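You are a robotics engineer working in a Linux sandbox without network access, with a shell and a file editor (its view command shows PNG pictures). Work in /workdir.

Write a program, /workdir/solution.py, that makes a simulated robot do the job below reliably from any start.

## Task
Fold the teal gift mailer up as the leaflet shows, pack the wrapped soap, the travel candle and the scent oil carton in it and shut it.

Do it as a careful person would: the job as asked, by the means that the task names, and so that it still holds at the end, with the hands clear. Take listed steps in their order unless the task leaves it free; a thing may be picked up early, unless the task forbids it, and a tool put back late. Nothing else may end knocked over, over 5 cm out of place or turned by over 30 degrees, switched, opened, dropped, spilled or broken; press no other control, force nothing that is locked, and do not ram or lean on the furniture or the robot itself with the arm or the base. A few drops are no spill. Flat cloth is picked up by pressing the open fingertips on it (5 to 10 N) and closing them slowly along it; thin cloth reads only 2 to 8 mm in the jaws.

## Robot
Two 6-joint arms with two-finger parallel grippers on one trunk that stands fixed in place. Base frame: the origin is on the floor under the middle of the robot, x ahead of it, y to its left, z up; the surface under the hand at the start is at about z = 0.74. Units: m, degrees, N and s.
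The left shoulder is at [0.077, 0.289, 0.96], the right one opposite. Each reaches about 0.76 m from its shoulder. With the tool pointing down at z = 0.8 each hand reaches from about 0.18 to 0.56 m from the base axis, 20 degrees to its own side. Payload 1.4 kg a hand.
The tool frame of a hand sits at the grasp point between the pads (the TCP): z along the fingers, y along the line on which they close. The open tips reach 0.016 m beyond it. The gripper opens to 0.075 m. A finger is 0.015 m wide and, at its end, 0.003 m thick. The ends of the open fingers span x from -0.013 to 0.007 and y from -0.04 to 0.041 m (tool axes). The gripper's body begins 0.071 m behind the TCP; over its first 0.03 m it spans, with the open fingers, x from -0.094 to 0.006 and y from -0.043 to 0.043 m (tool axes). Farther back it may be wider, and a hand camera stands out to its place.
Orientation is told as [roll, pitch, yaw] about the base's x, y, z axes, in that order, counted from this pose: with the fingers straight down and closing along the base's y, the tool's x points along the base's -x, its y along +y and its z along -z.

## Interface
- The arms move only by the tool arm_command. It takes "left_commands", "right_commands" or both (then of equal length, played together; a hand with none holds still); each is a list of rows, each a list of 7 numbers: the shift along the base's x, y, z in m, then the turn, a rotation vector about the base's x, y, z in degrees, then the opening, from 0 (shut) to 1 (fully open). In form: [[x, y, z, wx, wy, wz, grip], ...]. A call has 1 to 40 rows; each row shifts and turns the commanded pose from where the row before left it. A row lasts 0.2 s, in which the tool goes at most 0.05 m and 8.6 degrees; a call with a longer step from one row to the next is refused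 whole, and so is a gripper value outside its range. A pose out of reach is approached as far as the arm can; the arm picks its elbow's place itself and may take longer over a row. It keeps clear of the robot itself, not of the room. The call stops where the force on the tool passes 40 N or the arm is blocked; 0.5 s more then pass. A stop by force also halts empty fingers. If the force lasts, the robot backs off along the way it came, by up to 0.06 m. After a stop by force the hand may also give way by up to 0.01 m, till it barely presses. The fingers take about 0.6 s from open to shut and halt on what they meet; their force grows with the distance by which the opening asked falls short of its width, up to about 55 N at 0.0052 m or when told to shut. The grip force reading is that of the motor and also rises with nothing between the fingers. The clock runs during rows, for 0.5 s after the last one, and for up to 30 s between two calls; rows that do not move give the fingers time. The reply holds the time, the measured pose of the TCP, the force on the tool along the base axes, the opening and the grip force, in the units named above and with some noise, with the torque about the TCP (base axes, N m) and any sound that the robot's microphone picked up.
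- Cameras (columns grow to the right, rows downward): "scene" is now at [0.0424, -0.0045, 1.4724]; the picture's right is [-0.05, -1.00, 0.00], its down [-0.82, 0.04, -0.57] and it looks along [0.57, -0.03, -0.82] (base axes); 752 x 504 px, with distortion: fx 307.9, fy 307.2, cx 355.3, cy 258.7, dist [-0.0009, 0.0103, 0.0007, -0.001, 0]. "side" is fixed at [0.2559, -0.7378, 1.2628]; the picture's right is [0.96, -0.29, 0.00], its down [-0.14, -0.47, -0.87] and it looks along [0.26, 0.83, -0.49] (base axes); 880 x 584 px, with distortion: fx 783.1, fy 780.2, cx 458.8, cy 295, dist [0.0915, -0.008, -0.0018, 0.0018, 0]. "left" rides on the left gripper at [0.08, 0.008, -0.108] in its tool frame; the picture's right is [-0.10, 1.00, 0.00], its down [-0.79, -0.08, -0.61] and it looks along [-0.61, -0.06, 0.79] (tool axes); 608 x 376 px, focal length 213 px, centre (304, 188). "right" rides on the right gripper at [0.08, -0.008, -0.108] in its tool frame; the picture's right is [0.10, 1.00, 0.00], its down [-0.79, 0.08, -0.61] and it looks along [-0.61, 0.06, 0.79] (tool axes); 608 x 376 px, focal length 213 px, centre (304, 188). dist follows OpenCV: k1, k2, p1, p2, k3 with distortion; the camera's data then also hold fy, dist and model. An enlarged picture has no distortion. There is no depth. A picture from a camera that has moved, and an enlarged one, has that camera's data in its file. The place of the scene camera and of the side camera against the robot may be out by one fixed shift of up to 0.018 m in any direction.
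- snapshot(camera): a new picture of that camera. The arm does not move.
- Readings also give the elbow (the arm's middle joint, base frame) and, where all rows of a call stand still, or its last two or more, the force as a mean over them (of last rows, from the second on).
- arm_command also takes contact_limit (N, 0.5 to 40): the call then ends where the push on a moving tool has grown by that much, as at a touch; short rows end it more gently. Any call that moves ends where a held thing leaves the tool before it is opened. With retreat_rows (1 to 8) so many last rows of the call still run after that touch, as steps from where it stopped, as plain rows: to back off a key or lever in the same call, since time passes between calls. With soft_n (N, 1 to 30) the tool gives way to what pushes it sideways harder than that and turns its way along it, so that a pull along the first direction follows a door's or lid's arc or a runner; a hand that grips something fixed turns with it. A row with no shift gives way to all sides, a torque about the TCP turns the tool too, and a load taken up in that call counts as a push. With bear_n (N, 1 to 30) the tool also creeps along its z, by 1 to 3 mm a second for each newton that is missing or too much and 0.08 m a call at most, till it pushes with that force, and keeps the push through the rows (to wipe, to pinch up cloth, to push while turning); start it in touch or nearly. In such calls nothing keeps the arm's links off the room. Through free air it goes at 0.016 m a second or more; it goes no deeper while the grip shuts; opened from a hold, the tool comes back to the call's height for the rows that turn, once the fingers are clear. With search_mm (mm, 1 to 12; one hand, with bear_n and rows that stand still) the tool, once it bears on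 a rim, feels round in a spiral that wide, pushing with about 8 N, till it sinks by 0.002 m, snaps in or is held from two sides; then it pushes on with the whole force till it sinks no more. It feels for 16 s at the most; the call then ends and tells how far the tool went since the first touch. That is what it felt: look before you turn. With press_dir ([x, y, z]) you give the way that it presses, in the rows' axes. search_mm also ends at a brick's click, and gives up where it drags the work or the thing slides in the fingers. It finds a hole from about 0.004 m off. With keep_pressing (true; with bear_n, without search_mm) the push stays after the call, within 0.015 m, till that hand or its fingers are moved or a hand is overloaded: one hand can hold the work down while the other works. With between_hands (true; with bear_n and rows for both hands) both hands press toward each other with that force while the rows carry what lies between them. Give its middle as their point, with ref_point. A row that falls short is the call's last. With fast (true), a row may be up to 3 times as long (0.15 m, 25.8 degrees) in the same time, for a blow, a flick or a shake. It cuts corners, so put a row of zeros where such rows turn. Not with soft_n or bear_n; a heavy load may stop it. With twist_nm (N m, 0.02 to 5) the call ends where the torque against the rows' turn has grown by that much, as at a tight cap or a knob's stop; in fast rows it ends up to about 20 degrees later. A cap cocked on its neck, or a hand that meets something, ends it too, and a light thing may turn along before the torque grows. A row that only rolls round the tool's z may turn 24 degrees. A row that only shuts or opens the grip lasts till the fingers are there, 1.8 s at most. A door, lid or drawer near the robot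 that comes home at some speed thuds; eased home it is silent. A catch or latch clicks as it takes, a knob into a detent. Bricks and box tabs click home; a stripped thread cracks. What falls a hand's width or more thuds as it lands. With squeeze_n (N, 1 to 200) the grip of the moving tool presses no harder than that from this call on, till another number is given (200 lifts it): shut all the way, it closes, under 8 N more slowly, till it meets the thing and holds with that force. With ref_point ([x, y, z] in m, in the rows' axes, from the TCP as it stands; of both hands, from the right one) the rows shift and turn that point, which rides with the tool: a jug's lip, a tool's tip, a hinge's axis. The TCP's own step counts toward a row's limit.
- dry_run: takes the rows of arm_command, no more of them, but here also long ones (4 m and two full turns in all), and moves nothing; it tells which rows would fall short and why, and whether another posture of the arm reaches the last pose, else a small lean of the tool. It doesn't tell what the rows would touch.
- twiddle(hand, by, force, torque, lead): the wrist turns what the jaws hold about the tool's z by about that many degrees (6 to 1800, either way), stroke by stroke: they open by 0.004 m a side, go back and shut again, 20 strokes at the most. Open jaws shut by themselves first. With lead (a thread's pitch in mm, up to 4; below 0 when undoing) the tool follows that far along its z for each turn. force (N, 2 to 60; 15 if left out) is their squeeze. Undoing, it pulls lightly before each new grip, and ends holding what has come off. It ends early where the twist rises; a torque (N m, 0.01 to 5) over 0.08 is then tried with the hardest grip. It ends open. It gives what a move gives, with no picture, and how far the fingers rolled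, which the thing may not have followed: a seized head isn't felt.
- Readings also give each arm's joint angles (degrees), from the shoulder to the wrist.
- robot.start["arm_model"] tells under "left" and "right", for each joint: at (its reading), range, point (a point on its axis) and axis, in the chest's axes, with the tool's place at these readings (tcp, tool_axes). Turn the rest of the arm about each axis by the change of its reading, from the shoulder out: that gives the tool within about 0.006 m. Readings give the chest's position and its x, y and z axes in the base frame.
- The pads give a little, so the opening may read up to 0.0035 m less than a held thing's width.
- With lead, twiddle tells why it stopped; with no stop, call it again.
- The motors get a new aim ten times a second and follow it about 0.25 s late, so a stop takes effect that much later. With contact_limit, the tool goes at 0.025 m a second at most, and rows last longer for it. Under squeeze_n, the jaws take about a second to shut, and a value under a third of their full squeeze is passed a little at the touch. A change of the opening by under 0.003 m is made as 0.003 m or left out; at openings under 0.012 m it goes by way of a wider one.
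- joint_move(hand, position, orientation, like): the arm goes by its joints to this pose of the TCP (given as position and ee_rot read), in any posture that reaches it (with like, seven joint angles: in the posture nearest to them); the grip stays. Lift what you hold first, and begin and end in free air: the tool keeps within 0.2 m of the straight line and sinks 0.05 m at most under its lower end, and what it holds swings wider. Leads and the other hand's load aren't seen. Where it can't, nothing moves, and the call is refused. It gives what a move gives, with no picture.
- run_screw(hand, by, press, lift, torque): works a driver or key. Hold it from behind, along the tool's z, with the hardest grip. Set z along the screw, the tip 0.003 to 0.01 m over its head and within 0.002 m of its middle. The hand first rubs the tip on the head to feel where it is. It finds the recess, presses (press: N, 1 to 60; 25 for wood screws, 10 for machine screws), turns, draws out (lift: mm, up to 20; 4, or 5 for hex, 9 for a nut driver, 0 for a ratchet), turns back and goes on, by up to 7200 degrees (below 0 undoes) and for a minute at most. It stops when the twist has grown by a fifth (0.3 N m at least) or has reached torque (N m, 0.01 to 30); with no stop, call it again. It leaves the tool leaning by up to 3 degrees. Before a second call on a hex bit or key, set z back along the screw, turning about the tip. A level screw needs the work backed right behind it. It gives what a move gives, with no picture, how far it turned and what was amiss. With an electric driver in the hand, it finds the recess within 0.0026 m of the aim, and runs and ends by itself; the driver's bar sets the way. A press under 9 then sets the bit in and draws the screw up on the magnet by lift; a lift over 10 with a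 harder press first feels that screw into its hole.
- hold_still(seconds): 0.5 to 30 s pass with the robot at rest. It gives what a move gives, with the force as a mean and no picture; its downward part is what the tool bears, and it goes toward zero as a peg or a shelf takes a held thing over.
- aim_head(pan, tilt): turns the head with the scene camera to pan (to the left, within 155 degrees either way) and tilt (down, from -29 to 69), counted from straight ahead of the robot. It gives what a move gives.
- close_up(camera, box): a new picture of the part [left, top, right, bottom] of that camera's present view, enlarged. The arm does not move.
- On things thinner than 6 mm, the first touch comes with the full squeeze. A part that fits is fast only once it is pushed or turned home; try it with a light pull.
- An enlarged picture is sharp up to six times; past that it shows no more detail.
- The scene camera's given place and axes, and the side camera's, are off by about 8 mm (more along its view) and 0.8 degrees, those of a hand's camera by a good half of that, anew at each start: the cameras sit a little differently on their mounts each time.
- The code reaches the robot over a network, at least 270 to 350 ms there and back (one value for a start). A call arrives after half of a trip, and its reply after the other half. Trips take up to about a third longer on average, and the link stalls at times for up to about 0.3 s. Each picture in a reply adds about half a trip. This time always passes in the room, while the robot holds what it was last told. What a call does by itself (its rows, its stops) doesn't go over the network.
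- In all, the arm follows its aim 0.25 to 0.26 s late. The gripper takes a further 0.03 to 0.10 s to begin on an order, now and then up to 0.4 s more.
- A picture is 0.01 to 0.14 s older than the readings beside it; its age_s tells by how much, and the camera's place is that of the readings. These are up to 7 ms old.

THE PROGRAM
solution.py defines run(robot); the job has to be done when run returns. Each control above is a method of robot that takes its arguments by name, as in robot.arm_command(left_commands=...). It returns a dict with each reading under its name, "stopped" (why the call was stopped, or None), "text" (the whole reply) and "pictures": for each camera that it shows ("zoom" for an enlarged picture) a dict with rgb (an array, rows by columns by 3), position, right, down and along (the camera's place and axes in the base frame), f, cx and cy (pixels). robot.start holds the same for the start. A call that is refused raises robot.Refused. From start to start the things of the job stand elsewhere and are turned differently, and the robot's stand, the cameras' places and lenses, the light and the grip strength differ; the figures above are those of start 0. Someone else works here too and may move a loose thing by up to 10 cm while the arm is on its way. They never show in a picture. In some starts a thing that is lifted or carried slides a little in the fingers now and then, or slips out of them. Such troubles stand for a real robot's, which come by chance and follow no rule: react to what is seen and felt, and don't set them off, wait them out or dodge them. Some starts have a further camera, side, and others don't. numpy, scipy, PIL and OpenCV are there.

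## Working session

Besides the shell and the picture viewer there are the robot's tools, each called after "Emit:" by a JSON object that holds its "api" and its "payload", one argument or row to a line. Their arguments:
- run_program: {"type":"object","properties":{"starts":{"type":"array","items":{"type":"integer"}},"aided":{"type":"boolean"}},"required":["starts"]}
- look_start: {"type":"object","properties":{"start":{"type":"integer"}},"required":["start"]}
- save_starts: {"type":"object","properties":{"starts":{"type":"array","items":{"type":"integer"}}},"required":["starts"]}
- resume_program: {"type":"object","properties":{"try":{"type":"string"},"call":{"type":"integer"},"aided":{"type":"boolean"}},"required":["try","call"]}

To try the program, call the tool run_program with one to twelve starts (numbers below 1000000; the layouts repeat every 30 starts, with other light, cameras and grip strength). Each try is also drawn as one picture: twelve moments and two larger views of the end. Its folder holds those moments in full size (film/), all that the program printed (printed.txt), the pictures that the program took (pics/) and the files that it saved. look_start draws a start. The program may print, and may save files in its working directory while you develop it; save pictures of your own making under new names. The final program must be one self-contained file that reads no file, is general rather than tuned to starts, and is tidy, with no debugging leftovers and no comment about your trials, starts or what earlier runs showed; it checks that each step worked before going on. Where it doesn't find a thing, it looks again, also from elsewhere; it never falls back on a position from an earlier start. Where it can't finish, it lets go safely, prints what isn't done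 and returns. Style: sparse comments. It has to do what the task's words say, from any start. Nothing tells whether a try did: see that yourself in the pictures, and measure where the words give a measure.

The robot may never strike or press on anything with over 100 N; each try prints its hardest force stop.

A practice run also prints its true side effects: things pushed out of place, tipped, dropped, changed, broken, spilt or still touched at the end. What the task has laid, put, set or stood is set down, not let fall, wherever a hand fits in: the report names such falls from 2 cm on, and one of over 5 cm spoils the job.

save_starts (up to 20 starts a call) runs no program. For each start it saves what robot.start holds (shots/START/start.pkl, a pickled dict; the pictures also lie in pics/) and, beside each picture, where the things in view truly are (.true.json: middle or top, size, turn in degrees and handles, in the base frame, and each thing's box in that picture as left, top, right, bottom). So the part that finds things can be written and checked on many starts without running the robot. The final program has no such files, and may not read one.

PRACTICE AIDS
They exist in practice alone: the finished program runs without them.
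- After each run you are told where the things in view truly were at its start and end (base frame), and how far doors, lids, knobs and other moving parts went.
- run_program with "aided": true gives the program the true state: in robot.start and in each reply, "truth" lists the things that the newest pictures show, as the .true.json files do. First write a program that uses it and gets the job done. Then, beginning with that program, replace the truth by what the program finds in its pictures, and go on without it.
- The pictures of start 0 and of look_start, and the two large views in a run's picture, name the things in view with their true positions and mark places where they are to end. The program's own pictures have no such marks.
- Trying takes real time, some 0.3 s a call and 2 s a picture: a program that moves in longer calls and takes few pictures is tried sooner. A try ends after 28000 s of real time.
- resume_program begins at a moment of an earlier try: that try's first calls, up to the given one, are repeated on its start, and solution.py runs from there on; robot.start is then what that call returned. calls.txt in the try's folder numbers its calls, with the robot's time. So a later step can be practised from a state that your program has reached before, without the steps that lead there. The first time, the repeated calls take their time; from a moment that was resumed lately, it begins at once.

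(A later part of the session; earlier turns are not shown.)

```bash
cd /workdir && ls && wc -l src/*.py && cat src/a.py src/b.py
```

```text
__pycache__
an1.py
arm1.py
arm2.py
arm3.py
cam.py
camfit.pkl
geo1.py
geo2.py
geo3.py
last.sh
lay.py
mk.sh
mont.py
off.py
p.sh
pics
runs
shots
solution.py
src
start0
t_cal.py
tips1.py
tl.py
top.py
   59 src/a.py
  180 src/b.py
   77 src/base0.py
  106 src/c.py
  183 src/d.py
   88 src/dev.py
   70 src/e.py
  111 src/f.py
  118 src/g.py
  183 src/h.py
   46 src/kin0.py
 1221 total
"""Fold the gift mailer, pack the three goods and shut it.

Lengths are in mm, angles in degrees, forces in N. The mailer's own frame has its origin on
the table under the middle of the base, X toward the lid and Y to the left.
"""
import re

import cv2
import numpy as np
from scipy.ndimage import map_coordinates
from scipy.spatial.transform import Rotation

TABLE = 740.0
LEFT, RIGHT = 1, -1
SIDES = (LEFT, RIGHT)
NAME = {LEFT: 'left', RIGHT: 'right'}
EX, EY, EZ = np.eye(3)
DOWN = np.diag([-1.0, 1.0, -1.0])


class GiveUp(Exception):
    """The job cannot be carried on."""


def vec(*values):
    return np.array(values, float)


def sin(angle):
    return np.sin(np.radians(angle))


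def cos(angle):
    return np.cos(np.radians(angle))


def unit(v):
    return np.asarray(v, float) / np.linalg.norm(v)


def wrap(angle, period=360):
    return (angle + period / 2) % period - period / 2


def turn(axis, angle):
    """Rotation matrix about a unit axis."""
    x, y, z = axis
    k = np.array([[0, -z, y], [z, 0, -x], [-y, x, 0]])
    return np.eye(3) + sin(angle) * k + (1 - cos(angle)) * k @ k


def from_rotvec(v):
    return Rotation.from_rotvec(v, degrees=True).as_matrix()


def to_rotvec(rot):
    return Rotation.from_matrix(rot).as_rotvec(degrees=True)


# ---------------------------------------------------------------- arms

JOINTS = [0, 1, 3, 4, 5, 6]
STIFFNESS = np.radians([80e3, 80e3, 80e3, 10e3, 10e3, 10e3])  # N mm per degree
FRICTION = vec(400, 600, 600, 80, 80, 80)  # N mm
GIVE = 0.08  # how much the links yield under load, as a share of what the motors show
TIP = vec(-2.5, 0, 16)  # middle of the fingers' end, in the tool frame
FULL_GAP = 75.0


class Arm:
    """Kinematics of one arm: as the motors read it, and as it truly stands."""

    def __init__(self, start, side):
        model = start['arm_model'][NAME[side]]
        chest = np.array(start['chest position'])
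        self.side = side
        self.zero = np.array(model['at'])[JOINTS]
        self.range = np.array(model['range'])[JOINTS]
        self.points = 1e3 * (np.array(model['point'])[JOINTS] + chest)
        self.axes = [unit(a) for a in np.array(model['axis'])[JOINTS]]
        self.tcp = 1e3 * (np.array(model['tcp']) + chest)
        self.tool = Rotation.from_matrix(np.array(model['tool_axes']).T).as_matrix()
        self.offsets, self.shift = np.zeros(6), np.zeros(3)
        self.lens_turn, self.lens_shift = np.zeros(3), np.zeros(3)

    def read(self, q):
        """Fingertip, tool axes, Jacobian (per degree) and joint places for these joint angles."""
        rot, move, axes, points = np.eye(3), np.zeros(3), [], []
        for axis, point, angle in zip(self.axes, self.points, q - self.zero):
            axes.append(rot @ axis)
            points.append(rot @ point + move)
            step = turn(axis, angle)
            move = move + rot @ (point - step @ point)
            rot = rot @ step
        axes, points = np.array(axes), np.array(points)
        tip = rot @ (self.tcp + self.tool @ TIP) + move
        jacobian = np.vstack([np.radians(np.cross(axes, tip - points).T), axes.T])
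        return tip, rot @ self.tool, jacobian, points

    def true(self, q):
        tip, rot, jacobian, points = self.read(q + self.offsets)
        return tip + self.shift, rot, jacobian, points + self.shift

    def solve(self, model, tip, rot, q):
        """Joint angles at which the model comes nearest to a pose, and by how much it misses."""
        q, scale = np.array(q, float), vec(1, 1, 1, 4, 4, 4)
        for _ in range(30):
            at, axes, jacobian, _ = model(q)
            error = scale * np.r_[tip - at, to_rotvec(rot @ axes.T)]
            if abs(error).max() < 0.01:
                break
            jacobian = scale[:, None] * jacobian
            step = np.linalg.solve(jacobian.T @ jacobian + 1e-3 * np.eye(6), jacobian.T @ error)
            q = np.clip(q + step * min(1, 25 / abs(step).max()), *self.range.T)
        return q, abs(error).max()

    def guess(self, tip):
        out = tip - self.points[0]
        swing = -self.side * np.degrees(np.arctan2(out[1], out[0]))
        return vec(swing, 35, 90, 40, 90, swing)

    def margin(self, tip, rot):
        """How comfortably a pose is reached, roughly in degrees; negative if it is not."""
        q, miss = self.solve(self.true, tip, rot, self.guess(tip))
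        if miss > 0.5:
            return -miss / 5
        points = self.true(q)[3]
        upper, lower = points[2] - points[1], points[3] - points[2]
        bend = np.degrees(np.arccos(unit(upper) @ unit(lower)))
        body = [tip + rot @ p for p in ([105, 0, -140], [-42, 0, -110], [-42, 0, -210])] + [points[3]]
        slab = min(max(p[0] - 167, p[2] - 893) - r for p, r in zip(body, (25, 65, 40, 45)))
        pole = min(np.hypot(*p[:2]) for p in body) - 130
        return min((q - self.range[:, 0]).min(), (self.range[:, 1] - q).min(), bend - 15, slab / 2, pole / 2)


class Way:
    """A waypoint: true fingertip place, tool axes, finger gap, and the load to exert there."""

    def __init__(self, tip, rot, gap=0.0, force=(0, 0, 0), moment=(0, 0, 0)):
        self.tip, self.rot, self.gap = np.array(tip, float), rot, gap
        self.force, self.moment = np.array(force, float), np.array(moment, float)


class Hands:
    """Moves both hands by true poses, and keeps track of what the robot was told."""

    carrying = False

    def __init__(self, robot):
        self.robot = robot
        self.state = dict(robot.start)
        self.arms = {s: Arm(robot.start, s) for s in SIDES}
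        self.told = {s: self.reading(s) for s in SIDES}
        self.gaps = {s: self.gap(s) for s in SIDES}
        self.trims = {s: 1 for s in SIDES}
        self.goals = {}

    def note(self, reply):
        self.state.update(reply)
        return reply

    def reading(self, side):
        rot = Rotation.from_euler('xyz', self.state[NAME[side] + '_ee_rot'], degrees=True).as_matrix() @ DOWN
        return 1e3 * np.array(self.state[NAME[side] + '_position']) + rot @ TIP, rot

    def gap(self, side):
        return min(FULL_GAP, 1e3 * self.state[NAME[side] + '_finger_gap'])

    def joints(self, side):
        arm = self.arms[side]
        return arm.solve(arm.read, *self.reading(side), np.array(self.state[NAME[side] + '_joint angles'])[JOINTS])[0]

    def lag(self, side):
        arm, q = self.arms[side], self.joints(side)
        return q, arm.solve(arm.read, *self.told[side], q)[0] - q

    def pose(self, side):
        q, lag = self.lag(side)
        return self.arms[side].true(q - GIVE * lag)[:2]

    def tip(self, side):
        return self.pose(side)[0]

    def force(self, side):
        """What the fingertip exerts, from how far the soft joints lag behind their aim."""
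        q, lag = self.lag(side)
        lever = np.degrees(self.arms[side].true(q)[2][:3].T)
        return np.linalg.lstsq(lever / FRICTION[:, None], STIFFNESS * lag / FRICTION, rcond=None)[0]

    def aim(self, side, way):
        """The pose to command so that the hand stands at the waypoint and exerts its force."""
        arm = self.arms[side]
        q = arm.solve(arm.true, way.tip, way.rot, arm.guess(way.tip))[0]
        jacobian = arm.true(q)[2]
        torque = np.degrees(jacobian[:3].T) @ way.force + jacobian[3:].T @ way.moment
        return arm.read(q + (1 + GIVE) * torque / STIFFNESS)[:2]

    def move(self, paths, step=35.0, rest=0, **options):
        """Play a path (or one waypoint) for each hand named; False if the call ended early."""
        paths = {s: p if isinstance(p, list) else [p] for s, p in paths.items()}
        self.goals.update({s: path[-1] for s, path in paths.items()})
        rows, legs = {s: [] for s in paths}, []
        for i in range(max(map(len, paths.values()))):
            moves, count = {}, 1
            for s, path in paths.items():
                way = path[min(i, len(path) - 1)]
                (tip, rot), (tip0, rot0) = self.aim(s, way), self.told[s]
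                shift, spin = tip - rot @ TIP - tip0 + rot0 @ TIP, to_rotvec(rot @ rot0.T)
                count = max(count, int(np.ceil(max(np.linalg.norm(shift) / step, np.linalg.norm(spin) / 8))))
                moves[s], self.told[s], self.gaps[s] = np.r_[shift / 1e3, spin], (tip, rot), np.clip(way.gap, 0, FULL_GAP)
            for s in paths:
                rows[s] += [[*(moves[s] / count).tolist(), float(self.gaps[s] / FULL_GAP)]] * count
            legs += [i] * count
        for s in paths:
            rows[s] += [[0.0] * 6 + [float(self.gaps[s] / FULL_GAP)]] * rest
        legs += legs[-1:] * rest
        idle = {s: self.reading(s) for s in SIDES if s not in paths}
        for i in range(0, len(legs), 40):
            reply = self.note(self.robot.arm_command(
                **{NAME[s] + '_commands': rows[s][i:i + 40] for s in paths}, **options))
            if reply['stopped'] or any('out of reach' in key for key in reply):
                for s in SIDES if reply['stopped'] else paths:
                    self.told[s], self.trims[s] = idle.get(s) or self.reading(s), 0
                slipped = re.search(r'row (\d+).*left the tool', reply['stopped'] or '')
                if not slipped or self.carrying:
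                    return False
                leg = legs[min(i + int(slipped[1]), len(legs)) - 1]
                return self.move({s: paths.get(s, [])[leg:] or self.goals[s] for s in self.goals}, step, rest, **options)
        return True

    def trim(self, side):
        """With the hand at rest in free air, correct the record of what it was told."""
        (tip, rot), (told_tip, told_rot) = self.reading(side), self.told[side]
        self.trims[side] += 1
        share = max(1 / self.trims[side], 0.1)
        self.told[side] = (told_tip + share * (tip - told_tip),
                           from_rotvec(share * to_rotvec(rot @ told_rot.T)) @ told_rot)
```

```bash
cd /workdir && cat src/c.py src/d.py
```

```text
# ---------------------------------------------------------------- the mailer

CARD = 2.5


class Panel:
    """A rigid piece of the blank. Its outline is given flat, and it folds up about its crease."""

    def __init__(self, parent, crease, outward, outline, creased, holes=()):
        self.parent = parent
        self.crease = vec(*crease, CARD / 2)
        self.outward = vec(*outward, 0)
        self.axis = np.cross(self.outward, EZ)
        outline = np.array(outline, float)
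        hull = cv2.convexHull(outline.astype('float32'))[:, 0].astype(float)
        sides = np.roll(hull, -1, 0) - hull
        self.normals = sides[:, ::-1] * [1, -1] / np.linalg.norm(sides, axis=1)[:, None]
        self.limits = (self.normals * hull).sum(1)
        self.outline = np.c_[outline, np.full(len(outline), CARD / 2)]
        marks = []
        for loop, sign in [(outline, 1)] + [(np.array(h, float), -1) for h in holes]:
            sign *= np.sign(cv2.contourArea(loop.astype('float32'), True))
            for i, (a, b) in enumerate(zip(loop, np.roll(loop, -1, 0))):
                length = np.linalg.norm(b - a)
                normal = sign * (b - a)[::-1] * [1, -1] / length
                count = int(length / 5) if length > 6 else 0
                cut = loop is not outline or i not in creased
                marks += [[*(a + (b - a) * (k + 0.5) / count), CARD / 2, *normal, 0, cut] for k in range(count)]
        self.marks = np.array(marks).reshape(-1, 7)


def both_halves(half):
    return half + [(x, -y) for x, y in half[::-1]]


def make_panels():
    slots = [[(a * 17, b * 84.7), (a * 39.7, b * 84.7), (a * 39.7, b * 89.4), (a * 17, b * 89.4)]
             for a in (1, -1) for b in (1, -1)]
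    panels = {
        'base': Panel(None, (0, 0), (1, 0), both_halves([(-54.1, 93.3), (54.1, 93.3)]), range(4), slots),
        'front': Panel('base', (-54.1, 0), (-1, 0), both_halves(
            [(-54.1, 91.1), (-108.7, 91.1), (-108.7, 10.8), (-103.3, 9.4), (-98.6, 3.5)]), (0, 8, 9)),
        'back': Panel('base', (54.1, 0), (1, 0), both_halves([(54.1, 91.1), (109.3, 91.1)]), range(4)),
        'lid': Panel('back', (108.7, 0), (1, 0), both_halves([(108.7, 83), (213.5, 83)]), range(4)),
        'tuck': Panel('lid', (212.3, 0), (1, 0), both_halves(
            [(212.3, 77.6), (239, 77.6), (248, 75.8), (255.3, 71), (260, 63.7), (261.8, 55)]), (11,))}
    ear = [(57.3, 89.8), (57.3, 136.3), (61, 140.2), (91.2, 140.2), (105.3, 115), (107, 89.8)]
    for side in SIDES:
        for name, parent, crease, outline, creased in (
                ('front ear', 'front', 89.8, [(-x, y) for x, y in ear], (5,)),
                ('back ear', 'back', 89.8, ear, (5,)),
                ('outer', 'base', 93.3, [(55.3, 93.3), (55.3, 149.5), (-55.3, 149.5), (-55.3, 93.3)], (1, 3)),
                ('top', ('outer', side), 148.2, [(51, 148.2), (51, 156.3), (-51, 156.3), (-51, 148.2)], (1, 3)),
                ('inner', ('top', side), 155.1, [
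                    (51, 155.1), (48.4, 208.8), (38.5, 208.8), (17.5, 208.8), (-17.5, 208.8), (-38.5, 208.8),
                    (-48.4, 208.8), (-51, 155.1)], (2, 4, 7)),
                ('wing', 'lid', 81.7, [
                    (111.3, 81.7), (112.5, 90), (116, 97), (121.5, 104.5), (130, 112.5), (141.5, 120),
                    (155.3, 128.3), (190.6, 128.3), (206.7, 81.7)], (8,))):
            panels[name, side] = Panel(
                parent, (0, side * crease), (0, side), [(x, side * y) for x, y in outline], creased)
    return panels


PANELS = make_panels()


class Mailer:
    """Where the mailer lies (x, y, heading) and how far each crease is folded."""

    def __init__(self, place, angles=None):
        self.place = np.array(place, float)
        self.angles = dict(angles or {name: 0.0 for name in PANELS})

    def folded(self, changes):
        return Mailer(self.place, {**self.angles, **changes})

    @property
    def rot(self):
        return turn(EZ, self.place[2])

    def at(self, *point):
        return vec(*self.place[:2], TABLE) + self.rot @ vec(*point)

    def way(self, *direction):
        return self.rot @ vec(*direction)

    def local(self, point):
        return (point - self.at(0, 0, 0)) @ self.rot

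    def frames(self):
        """For each panel, the rotation and shift that take its flat outline into the room."""
        frames = {'base': (self.rot, self.at(0, 0, 0))}
        for name, panel in PANELS.items():
            if panel.parent:
                rot, shift = frames[panel.parent]
                fold = turn(panel.axis, self.angles[name])
                frames[name] = rot @ fold, shift + rot @ (panel.crease - fold @ panel.crease)
        return frames


def carried_by(name):
    """A panel and all that hangs on it."""
    return [name] + [n for child, p in PANELS.items() if p.parent == name for n in carried_by(child)]


# ---------------------------------------------------------------- pictures


class View:
    """A picture with its camera."""

    def __init__(self, picture):
        self.rgb = picture['rgb'].astype('float32')
        self.rot = Rotation.from_matrix(np.c_[picture['right'], picture['down'], picture['along']]).as_matrix()
        self.eye = 1e3 * np.array(picture['position'])
        self.f, self.centre = picture['f'], vec(picture['cx'], picture['cy'])
        self.size = vec(*self.rgb.shape[1::-1])
        red, green, blue = cv2.GaussianBlur(self.rgb, (0, 0), 0.8).transpose(2, 0, 1)
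        self.teal = ((green + blue) / 2 - red > 0.2 * green + 3) & (green > 0.8 * blue)
        wood = (red > green) & (green > 1.1 * blue) & (red > np.percentile(red, 70))
        # This mix of colours is zero both on the table and on the card's dark cut edges.
        self.card = green - red * (np.median(green[wood] / red[wood]) if wood.sum() > 100 else 0.82)

    def project(self, points):
        seen = (points - self.eye) @ self.rot
        return self.centre + self.f * seen[..., :2] / np.maximum(seen[..., 2:], 1e-3)

    def shows(self, pixels, border=3):
        return ((pixels > border) & (pixels < self.size - 1 - border)).all(-1)

    def from_above(self, height, low, high, cell):
        """The picture as a map of a level plane: rows run along x, columns along y."""
        x, y = np.meshgrid(np.arange(low[0], high[0], cell), np.arange(low[1], high[1], cell), indexing='ij')
        return self.project(np.stack([x, y, np.full(x.shape, height)], -1)).astype('float32')


def sample(image, pixels, order=1):
    return map_coordinates(image, [pixels[..., 1], pixels[..., 0]], order=order, mode='nearest')


def first_hits(frames, eye, points):
    """For the rays from the eye through the points: how far along (1 at the point) each panel is met."""
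    hits = np.full((len(PANELS), len(points)), np.inf)
    for row, (name, panel) in zip(hits, PANELS.items()):
        rot, shift = frames[name]
        origin, rays = (eye - shift) @ rot, (points - eye) @ rot
        share = (CARD / 2 - origin[2]) / np.where(abs(rays[:, 2]) < 1e-9, 1e-9, rays[:, 2])
        inside = ((origin[:2] + share[:, None] * rays[:, :2]) @ panel.normals.T < panel.limits).all(1)
        row[inside & (share > 0)] = share[inside & (share > 0)]
    return hits


def outline_marks(mailer, view, names=PANELS):
    """Points on those panel edges that should show, with the direction off the card in the picture."""
    frames, order = mailer.frames(), list(PANELS)
    points, outs, faces, cuts, owners = [], [], [], [], []
    for name in names:
        (rot, shift), marks = frames[name], PANELS[name].marks
        middle = marks[:, :3] @ rot.T + shift
        face = np.sign((view.eye - middle) @ rot[:, 2])[:, None] * rot[:, 2]
        points.append(middle + face * CARD / 2)
        outs.append(marks[:, 3:6] @ rot.T)
        faces.append(face)
        cuts.append(marks[:, 6] > 0)
        owners.append(np.full(len(marks), order.index(name)))
    points, outs, faces, cuts, owners = map(np.concatenate, (points, outs, faces, cuts, owners))
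    pixels = view.project(points)
    along = view.project(points + 0.1 * np.cross(faces, outs)) - pixels
    normals = along[:, ::-1] * [1, -1] / (np.linalg.norm(along, axis=1)[:, None] + 1e-12)
    spread = ((view.project(points + 0.1 * outs) - pixels) * normals).sum(1) * 10
    normals *= np.sign(spread)[:, None]
    rim = ((view.project(points - CARD * faces) - pixels) * normals).sum(1)
    depth = (points - view.eye) @ view.rot[:, 2]
    hidden = first_hits(frames, view.eye, points)
    hidden[owners, np.arange(len(points))] = np.inf
    beyond = points + np.c_[normals, np.zeros(len(points))] @ view.rot.T * np.maximum(2.5, 2 * depth / view.f)[:, None]
    bare = np.isinf(first_hits(frames, view.eye, beyond)).all(0)
    keep = (view.shows(pixels) & (depth > 30) & (hidden.min(0) > 1 - 1 / np.maximum(depth, 1))
            & (abs(spread) * depth / view.f > 0.12) & (bare | cuts & (rim > 0.6)))
    return points[keep], pixels[keep], normals[keep], owners[keep]


def edge_strength(view, pixels, normals, offsets):
    """How sharply the card ends at each offset (in pixels, half a pixel apart) from each mark."""
    steps = np.arange(offsets[0] - 1.5, offsets[-1] + 1.1, 0.5)
    places = pixels[:, None] + steps[:, None] * normals[:, None]
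    card = sample(view.card, places)
    return (card[:, 1:-4] - card[:, 5:]) / (abs(card[:, :-5]) + 15) * sample(view.teal, places[:, :-5], 0), card


def match_edges(view, pixels, normals, reach):
    """For each mark, how far off the card's edge is found, and whether it is found at all."""
    offsets = np.arange(-reach - 0.5, reach + 0.6, 0.5)
    strength, card = edge_strength(view, pixels, normals, offsets)
    drop = (card[:, 1:-4] - card[:, 5:]) * (strength > 0.1)
    best = np.argmax(drop * np.exp(-0.4 * (offsets / reach) ** 2), 1)
    found = (best > 0) & (best < len(offsets) - 1)
    rows, best = np.arange(len(best)), np.clip(best, 1, len(offsets) - 2)
    a, b, c = (drop[rows, best + k] for k in (-1, 0, 1))
    fine = np.clip(0.5 * (a - c) / np.minimum(a - 2 * b + c, -1e-6), -1, 1)
    return offsets[best] + 0.5 * fine, found & (strength[rows, best] > 0.14)


def fit_edges(mailer, view, reaches, camera=None, place=None, creases=None):
    """Draw the model onto the card's edges. The arguments give the leeway of the camera (degrees, mm),
    of the mailer's place and of the creases. Returns the share and the number of marks that fit."""
    creases, order = creases or {}, list(PANELS)
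    leeway = np.r_[np.repeat(camera or (), 3), place or (), list(creases.values())]
    moved = np.zeros(len(leeway))
    for reach in reaches:
        points, pixels, normals, owners = outline_marks(mailer, view)
        if len(points) < 10:
            return 0.0, 0
        misses, found = match_edges(view, pixels, normals, reach)
        seen = (points - view.eye) @ view.rot
        pull = np.c_[normals, -(normals * seen[:, :2]).sum(1) / seen[:, 2]] * view.f / seen[:, 2:] @ view.rot.T
        columns, frames = [], mailer.frames()
        if camera:
            columns += [*-np.radians(np.cross(points - view.eye, pull)).T, *-pull.T]
        if place:
            columns += [*pull.T[:2], np.radians(np.cross(points - mailer.at(0, 0, 0), pull)[:, 2])]
        for name in creases:
            (rot, shift), panel = frames[name], PANELS[name]
            lever = np.cross(points - (rot @ panel.crease + shift), pull) @ rot @ panel.axis
            columns.append(np.radians(lever) * np.isin(owners, [order.index(n) for n in carried_by(name)]))
        jacobian, step = np.array(columns).T, np.zeros(len(leeway))
        prior = (max(0.7, reach / 3) / leeway) ** 2
        for _ in range(5):
            weights = found / (1 + ((misses - jacobian @ step) / max(0.6, reach / 5)) ** 2)
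            step = np.linalg.solve(jacobian.T @ (jacobian * weights[:, None]) + np.diag(prior),
                                   jacobian.T @ (weights * misses) - prior * moved)
        good = found & (abs(misses - jacobian @ step) < 1.2)
        moved += step
        if camera:
            view.rot, view.eye, step = from_rotvec(step[:3]) @ view.rot, view.eye + step[3:6], step[6:]
        if place:
            mailer.place, step = mailer.place + step[:3], step[3:]
        for name, change in zip(creases, step):
            mailer.angles[name] += change
    return good.mean(), int(good.sum())


def find_blank(view):
    """The flat blank's rough place, and how well its shape fits there."""
    cell, low = 5, vec(-100, -600)
    grid = view.from_above(TABLE, low, (1100, 900), cell)
    teal = cv2.remap(view.teal.astype('float32'), grid, None, cv2.INTER_LINEAR)
    best = (-1, None)
    for heading in range(-180, 180, 4):
        shape = np.zeros((121, 121), 'uint8')
        for panel in PANELS.values():
            corners = (panel.outline @ turn(EZ, heading).T)[:, 1::-1] / cell + 60
            cv2.fillPoly(shape, [np.round(corners * 16).astype('int32')], 1, shift=4)
        weights = ((2.0 * shape - cv2.dilate(shape, np.ones((9, 9)))) / shape.sum()).astype('float32')
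        _, score, _, (column, row) = cv2.minMaxLoc(cv2.matchTemplate(teal, weights, cv2.TM_CCORR))
        best = max(best, (score, (*(low + cell * (vec(row, column) + 60)), heading)))
    return Mailer(best[1]), best[0]


def slide_onto_card(mailer, view, reach=60):
    """Turn a camera that is some degrees out till the model roughly covers the card in its picture."""
    shape = np.zeros(view.teal.shape, 'uint8')
    for name, (rot, shift) in mailer.frames().items():
        corners = PANELS[name].outline @ rot.T + shift
        if ((corners - view.eye) @ view.rot[:, 2]).min() > 15:
            cv2.fillPoly(shape, [np.round(view.project(corners)).astype('int32')], 1)
    lit = view.rgb.max(2) > 0.4 * np.percentile(view.rgb, 80)
    evidence = np.pad(np.where(view.teal, 1, -1.0 * lit).astype('float32'), reach)
    spot = cv2.minMaxLoc(cv2.matchTemplate(evidence, shape.astype('float32') - 0.5, cv2.TM_CCORR))[3]
    right, down = np.degrees((vec(*spot) - reach) / view.f)
    view.rot = view.rot @ from_rotvec([down, -right, 0])


def find_fingertip(rgb, pixel, reach=26):
    """The top of the dark finger whose tip is expected near this pixel."""
    left, top = np.round(pixel - reach).astype(int)
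    patch = cv2.resize(rgb[top:top + 2 * reach + 12, left:left + 2 * reach].max(2), None, fx=4, fy=4)
    dark = patch < (np.percentile(patch[-40:], 8) + np.median(patch[:40])) / 2
    count, labels, stats, _ = cv2.connectedComponentsWithStats(dark.astype('uint8'))
    if count < 2:
        return None
    rows, columns = np.nonzero(labels == 1 + np.argmax(stats[1:, 4]))
    near = rows < rows.min() + 6
    if rows.min() == 0 or np.ptp(columns[near]) > 40:
        return None
    return vec(left, top) + (vec(columns[near].mean(), rows.min() - 0.5) + 0.5) / 4 - 0.5
```

```bash
cd /workdir && cat src/e.py src/f.py src/g.py
```

```text
# ---------------------------------------------------------------- calibration

FINGER_CORNER = vec(6.5, 2.0, 16) - TIP  # the corner of a finger that its camera sees uppermost


class Sighting:
    """One picture of the flat blank from a hand, with the arm's readings."""

    def __init__(self, picture, q, reading, gap):
        self.view, self.q, self.gap = View(picture), q, gap
        tip, rot = reading
        self.lens = rot.T @ self.view.rot, (self.view.eye - tip) @ rot

    def mount(self, arm):
        return self.lens[0] @ from_rotvec(arm.lens_turn), self.lens[1] + arm.lens_shift

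    def expected(self, arm):
        (tip, rot, _, _), (lens_rot, lens_at) = arm.true(self.q), self.mount(arm)
        return rot @ lens_rot, tip + rot @ lens_at

    def fingertip(self, arm, sign):
        lens_rot, lens_at = self.mount(arm)
        seen = (FINGER_CORNER * [1, sign, 1] + sign * self.gap / 2 * EY - lens_at) @ lens_rot
        return self.view.centre + self.view.f * seen[:2] / seen[2]

    def misfit(self, arm):
        rot, eye = self.expected(arm)
        tip_in_camera = -self.lens[1] @ self.lens[0]
        return np.r_[to_rotvec(self.view.rot @ rot.T) / 0.15,
                     (self.view.eye - eye + (self.view.rot - rot) @ tip_in_camera) / 0.7]


def fit_arm(arm, sightings, fingertips=()):
    """Joint offsets, base shift and camera mount that explain the pictures. Returns the misfit of each."""
    leeway = np.r_[1.5, 0.7, 0.7, 3, 3, 3, [15] * 3, [0.5] * 3, [5] * 3]

    def misfits(x):
        arm.offsets, arm.shift, arm.lens_turn, arm.lens_shift = np.split(x * leeway, [6, 9, 12])
        return np.concatenate([s.misfit(arm) for s in sightings] + [x] + [
            (s.fingertip(arm, sign) - pixel) / 0.3 for s, sign, pixel in fingertips])

    x = np.r_[arm.offsets, arm.shift, arm.lens_turn, arm.lens_shift] / leeway
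    for tolerance in (1e3, 10, 3, 3):
        errors = misfits(x)
        jacobian = np.array([(misfits(x + 1e-4 * e) - errors) / 1e-4 for e in np.eye(len(x))]).T
        weights = (1 + (errors / tolerance) ** 2) ** -0.5
        x = x - np.linalg.lstsq(jacobian * weights[:, None], errors * weights, rcond=None)[0]
    misfits(x)
    return [abs(s.misfit(arm)).max() for s in sightings]


def find_fingertips(arm, sightings):
    found = []
    for signs, group in (((0,), [s for s in sightings if s.gap < 3]), (SIDES, [s for s in sightings if s.gap > 70])):
        if len(group) > 1:
            rgb = np.max([s.view.rgb for s in group], 0)
            found += [(group[0], sign, find_fingertip(rgb, group[0].fingertip(arm, sign))) for sign in signs]
    return [f for f in found if f[2] is not None]


def locate_camera(arm, sighting, mailer, rough):
    """Find the hand's camera against the blank; False if the picture does not tell."""
    view = sighting.view
    view.rot, view.eye = sighting.expected(arm)
    if rough:
        slide_onto_card(mailer, view)
    share, count = fit_edges(mailer, view, [20, 20, 16, 12, 8, 6, 4, 3, 2, 2], camera=(3, 15))
    return share > 0.4 and count > 90


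# ---------------------------------------------------------------- looking and moving about

# Where a hand looks at the blank from: along its reach, across it, height; lean back, lean aside, roll.
LOOKOUTS = [(-40, 0, 170, 10, 0, 0), (-60, 60, 110, 35, 25, 50), (20, 40, 70, 10, 35, -70),
            (-110, 0, 80, 42, 0, 0), (-20, -50, 90, 25, -30, -60), (-60, -40, 100, 15, -25, 75),
            (0, 0, 130, 20, 10, 30), (-70, 20, 120, 25, -10, -30)]


def posture(back=0.0, aside=0.0, roll=0.0):
    """Tool axes for a hand that leans toward -X and toward +Y, with its jaws turned from Y by roll."""
    along = -unit([-np.tan(np.radians(back)), np.tan(np.radians(aside)), 1])
    across = unit(np.cross(turn(EZ, roll) @ EY, along))
    return np.c_[across, np.cross(along, across), along]


def slant(toward, rise):
    """Tool axes for a low hand that comes from +Y, swung toward -X and raised over the table."""
    return turn(EZ, toward) @ posture(0, 90 - rise)


class Station:
    """The robot at its table: both hands, the head's camera and what is known of the mailer."""

    def __init__(self, robot):
        self.robot, self.hands = robot, Hands(robot)
        self.mailer = self.scene = None
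        self.head_turn, self.head_shift = np.eye(3), np.zeros(3)

    def home(self, side):
        return Way((250, 460 if side == LEFT else -420, 920), DOWN)

    def park(self, *sides):
        self.hands.move({s: self.home(s) for s in sides}, step=45)

    def corrected(self, picture):
        view = View(picture)
        view.rot, view.eye = self.head_turn @ view.rot, view.eye + self.head_shift
        return view

    def enlarge(self, points, border=30):
        """A close-up from the head's camera that takes in these points."""
        pixels, size = self.scene.project(np.array(points)), self.scene.size
        middle = (pixels.max(0) + pixels.min(0)) / 2
        half = size * np.clip(((np.ptp(pixels, axis=0) / 2 + border * self.scene.f / 800) / size).max(), 0.085, 0.5)
        middle = np.clip(middle, half, size - half)
        box = [int(v) for v in np.r_[middle - half, middle + half]]
        return self.corrected(self.robot.close_up(camera='scene', box=box)['pictures']['zoom'])

    def picture_of(self, mailer, border=30):
        return self.enlarge(np.vstack([PANELS[n].outline @ r.T + t for n, (r, t) in mailer.frames().items()]), border)

    def survey(self):
        """Find the flat blank and set the head's camera right by it."""
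        for pan in (6, 30, -20):
            self.hands.note(self.robot.aim_head(pan=pan, tilt=60))
            self.head_turn, self.head_shift = np.eye(3), np.zeros(3)
            self.scene = View(self.robot.snapshot(camera='scene')['pictures']['scene'])
            mailer, score = find_blank(self.scene)
            if score < 0.6:
                continue
            view = self.picture_of(mailer)
            rot, eye = view.rot, view.eye
            fit_edges(mailer, view, [20, 12, 8, 6], place=(20, 20, 5))
            share, count = fit_edges(mailer, view, [8, 5, 3, 2, 2], camera=(1, 10))
            if share > 0.7 and count > 200:
                self.mailer, self.head_turn, self.head_shift = mailer, view.rot @ rot.T, view.eye - eye
                return
        raise GiveUp('the flat mailer was not found')

    def lookout(self, side, spec, gap):
        arm, (along, across, height, back, aside, roll) = self.hands.arms[side], spec
        out = self.mailer.at(20, 0, 0) - arm.points[0]
        facing = turn(EZ, np.degrees(np.arctan2(out[1], out[0])))
        rot, distance = facing @ posture(back, side * aside, side * roll), np.hypot(*out[:2]) + along
        for _ in range(12):
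            tip = vec(*arm.points[0][:2], TABLE) + facing @ vec(distance, side * across, height)
            if arm.margin(tip, rot) > 5:
                return Way(tip, rot, gap)
            distance += 25 * np.sign(430 - distance)
        return None

    def calibrate_arm(self, side):
        """Learn how the arm truly stands from its own camera's pictures of the blank."""
        hands, arm, sightings = self.hands, self.hands.arms[side], []
        for i, spec in enumerate(LOOKOUTS):
            way = self.lookout(side, spec, 0.0 if i % 2 else FULL_GAP)
            if way is None or len(sightings) >= 6:
                continue
            hands.move({side: way}, step=45, rest=3)
            picture = hands.note(self.robot.snapshot(camera=NAME[side]))['pictures'][NAME[side]]
            hands.trim(side)
            sighting = Sighting(picture, hands.joints(side), hands.reading(side), hands.gap(side))
            if locate_camera(arm, sighting, self.mailer, rough=len(sightings) < 2):
                sightings.append(sighting)
                fit_arm(arm, sightings)
        self.park(side)
        fingertips = find_fingertips(arm, sightings)
        misfits = fit_arm(arm, sightings, fingertips)
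        say('calibrated', side, np.round(misfits, 1), len(fingertips), arm.offsets, arm.shift, arm.lens_shift)
        return len(fingertips) > 0 and sum(m < 5 for m in misfits) >= 5

    def calibrate(self):
        self.park(*SIDES)
        for _ in range(3):
            self.survey()
            sound = all(self.calibrate_arm(side) for side in SIDES)
            if sound and fit_edges(self.mailer, self.picture_of(self.mailer), [2], place=(0.1, 0.1, 0.1))[0] > 0.7:
                return
        raise GiveUp('the arms could not be calibrated')


# ---------------------------------------------------------------- handling the card


def jut(rot, direction):
    """How far the end of a finger stands out from its middle in a direction."""
    x, y, z = direction @ rot
    return max(6.2 * x, -4.5 * x) + 1.3 * (1 - z)


class Folder(Station):
    def look(self):
        dev_look(self)

    def easiest(self, side, postures, points):
        """The first posture that reaches all these points with ease, or else the best one."""
        arm, best = self.hands.arms[side], (-np.inf, None)
        for angles in postures:
            rot = self.mailer.rot @ posture(*angles)
            margin = min(arm.margin(self.mailer.at(*point), rot) for point in points)
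            best = max(best, (margin, rot), key=lambda pair: pair[0])
            if margin > 8:
                break
        say('   posture', side, angles, best[0])
        return best[1]

    def pressing(self, point, rot, force):
        return Way(point + jut(rot, -EZ) * EZ, rot, 0, force)

    def travel(self, side, way, height=90):
        """Go to a waypoint by way of a safe height."""
        tip, rot = self.hands.pose(side)
        level = max(TABLE + height, min(tip[2], way.tip[2]))
        self.hands.move({side: [Way((*tip[:2], max(level, tip[2])), rot, self.hands.gaps[side]),
                                Way((*way.tip[:2], max(level, way.tip[2])), way.rot, way.gap), way]}, rest=2)
        self.hands.trim(side)

    def press(self, spots, force):
        """Set fingertips on the card and bear down: spots gives a point and tool axes for each hand."""
        for side, (point, rot) in spots.items():
            self.travel(side, self.pressing(point + 8 * EZ, rot, 0 * EZ))
        self.hands.move({s: [self.pressing(p - 2 * EZ, rot, 0 * EZ), self.pressing(p - 2 * EZ, rot, 0 * EZ),
                             self.pressing(p, rot, -force * EZ)]
                         for s, (p, rot) in spots.items()}, step=8)

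    def hold(self, side, point, postures, force=24):
        self.press({side: (self.mailer.at(*point, CARD), self.easiest(side, postures, [(*point, CARD)]))}, force)

    def lift_off(self, *sides, height=30):
        poses = {s: self.hands.pose(s) for s in sides}
        self.hands.move({s: [Way(tip, rot, self.hands.gaps[s]), Way(tip + height * EZ, rot, self.hands.gaps[s])]
                         for s, (tip, rot) in poses.items()})

    def drag(self, goal, spots, force=6):
        """Slide the mailer to a place, with a fingertip of each hand on it."""
        start = self.mailer.place
        self.press({s: (self.mailer.at(*p), rot) for s, (p, rot) in spots.items()}, force)
        paths = {s: [] for s in spots}
        count = int(max(np.linalg.norm((goal - start) * [1, 1, 3]) / 15, 2))
        for share in np.linspace(0, 1, count + 1):
            here, ahead = Mailer(start + share * (goal - start)), Mailer(start + (share + 0.01) * (goal - start))
            for s, (p, rot) in spots.items():
                push = 0.42 * force * unit(ahead.at(*p) - here.at(*p))
                paths[s].append(self.pressing(here.at(*p), rot, push - force * EZ))
        self.hands.move(paths, step=15)
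        self.lift_off(*spots)
        self.mailer.place = np.array(goal, float)

    def pry(self, side, name, edge, span, rot, top):
        """Bend a flat flap up with one hand: one finger bears on the card behind the crease, the
        other takes the flap by its cut edge, and the hand rocks over the first."""
        hands, panel = self.hands, PANELS[name]
        out, axis = self.mailer.rot @ panel.outward, self.mailer.rot @ panel.axis
        pivot = self.mailer.at(*edge, CARD + jut(rot, -EZ)) - span * out

        def rocked(angle, lift, gap, inner=0.0, outer=0.0, asked=None):
            half = turn(axis, angle) @ out * (gap / 2 + 1)
            return Way(pivot + half + lift * EZ, turn(axis, angle) @ rot, gap if asked is None else asked,
                       -(inner + outer) * EZ, (inner - outer) * np.cross(half, EZ))

        wide = span + 5
        self.travel(side, rocked(-2.3, 6, wide))
        hands.move({side: [rocked(-2.3, -2, wide)] * 2 + [rocked(-2.3, 0, wide, 22, 5)]}, step=6)
        hands.move({side: rocked(-2.3, 0, span - 1, 22, 5, 0)}, squeeze_n=12, rest=7)
        tr(self, 'pinched', side)
        hands.move({side: [rocked(a, 0, span - 1, 25, -min(3, a / 4), 0) for a in np.linspace(0, top, 8)]})
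        tr(self, 'rocked', side)
        hands.move({side: [rocked(top, 0, span - 1, 12, 0, span + 12)] * 2 + [
            rocked(top / 2, 0, span + 12, 4), rocked(top / 2, 50, span + 12)]}, squeeze_n=200)

    def behind(self, mailer, name, point, rot, push=0.0, draw=0.0, clear=0.0):
        """A fingertip on the outside of a panel, pushing it in and toward its crease."""
        (axes, shift), outward = mailer.frames()[name], PANELS[name].outward
        normal = axes[:, 2]
        return Way(axes @ vec(*point, 0) + shift - (jut(rot, normal) + clear) * normal, rot, 0,
                   push * normal - draw * axes @ outward)

    def sweep(self, side, path, angles, most=4.0):
        """Follow path(angle, extra push) through the angles, pushing harder where the fingertip falls behind."""
        extra = 0.0
        for start, end in zip(angles, angles[1:]):
            steps = np.linspace(start, end, 4)[1:]
            for _ in range(3):
                if not self.hands.move({side: [path(a, extra) for a in steps]}, step=12):
                    return False
                way = path(end, 0.0)
                behind = (way.tip - self.hands.tip(side)) @ unit(path(end, 1.0).force - way.force)
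                extra, steps = np.clip(extra + 0.15 * behind, 0, most), [end]
                tr(self, f'  a{end:.0f} extra {extra:.1f} lag {self.mailer.local(way.tip) - self.mailer.local(self.hands.tip(side))}', side)
                if behind < 5:
                    break
        return True


def moment(name, angle, rest):
    """Roughly what it takes, in N mm, to bend a crease from its rest to an angle."""
    kind = name if isinstance(name, str) else name[0]
    limit = {'front': 230, 'back': 230, 'lid': 170, 'tuck': 160, 'front ear': 50, 'back ear': 50}.get(kind, 110)
    return limit * np.clip((angle - rest) / max(12, 0.7 * rest), 0, 1)
```

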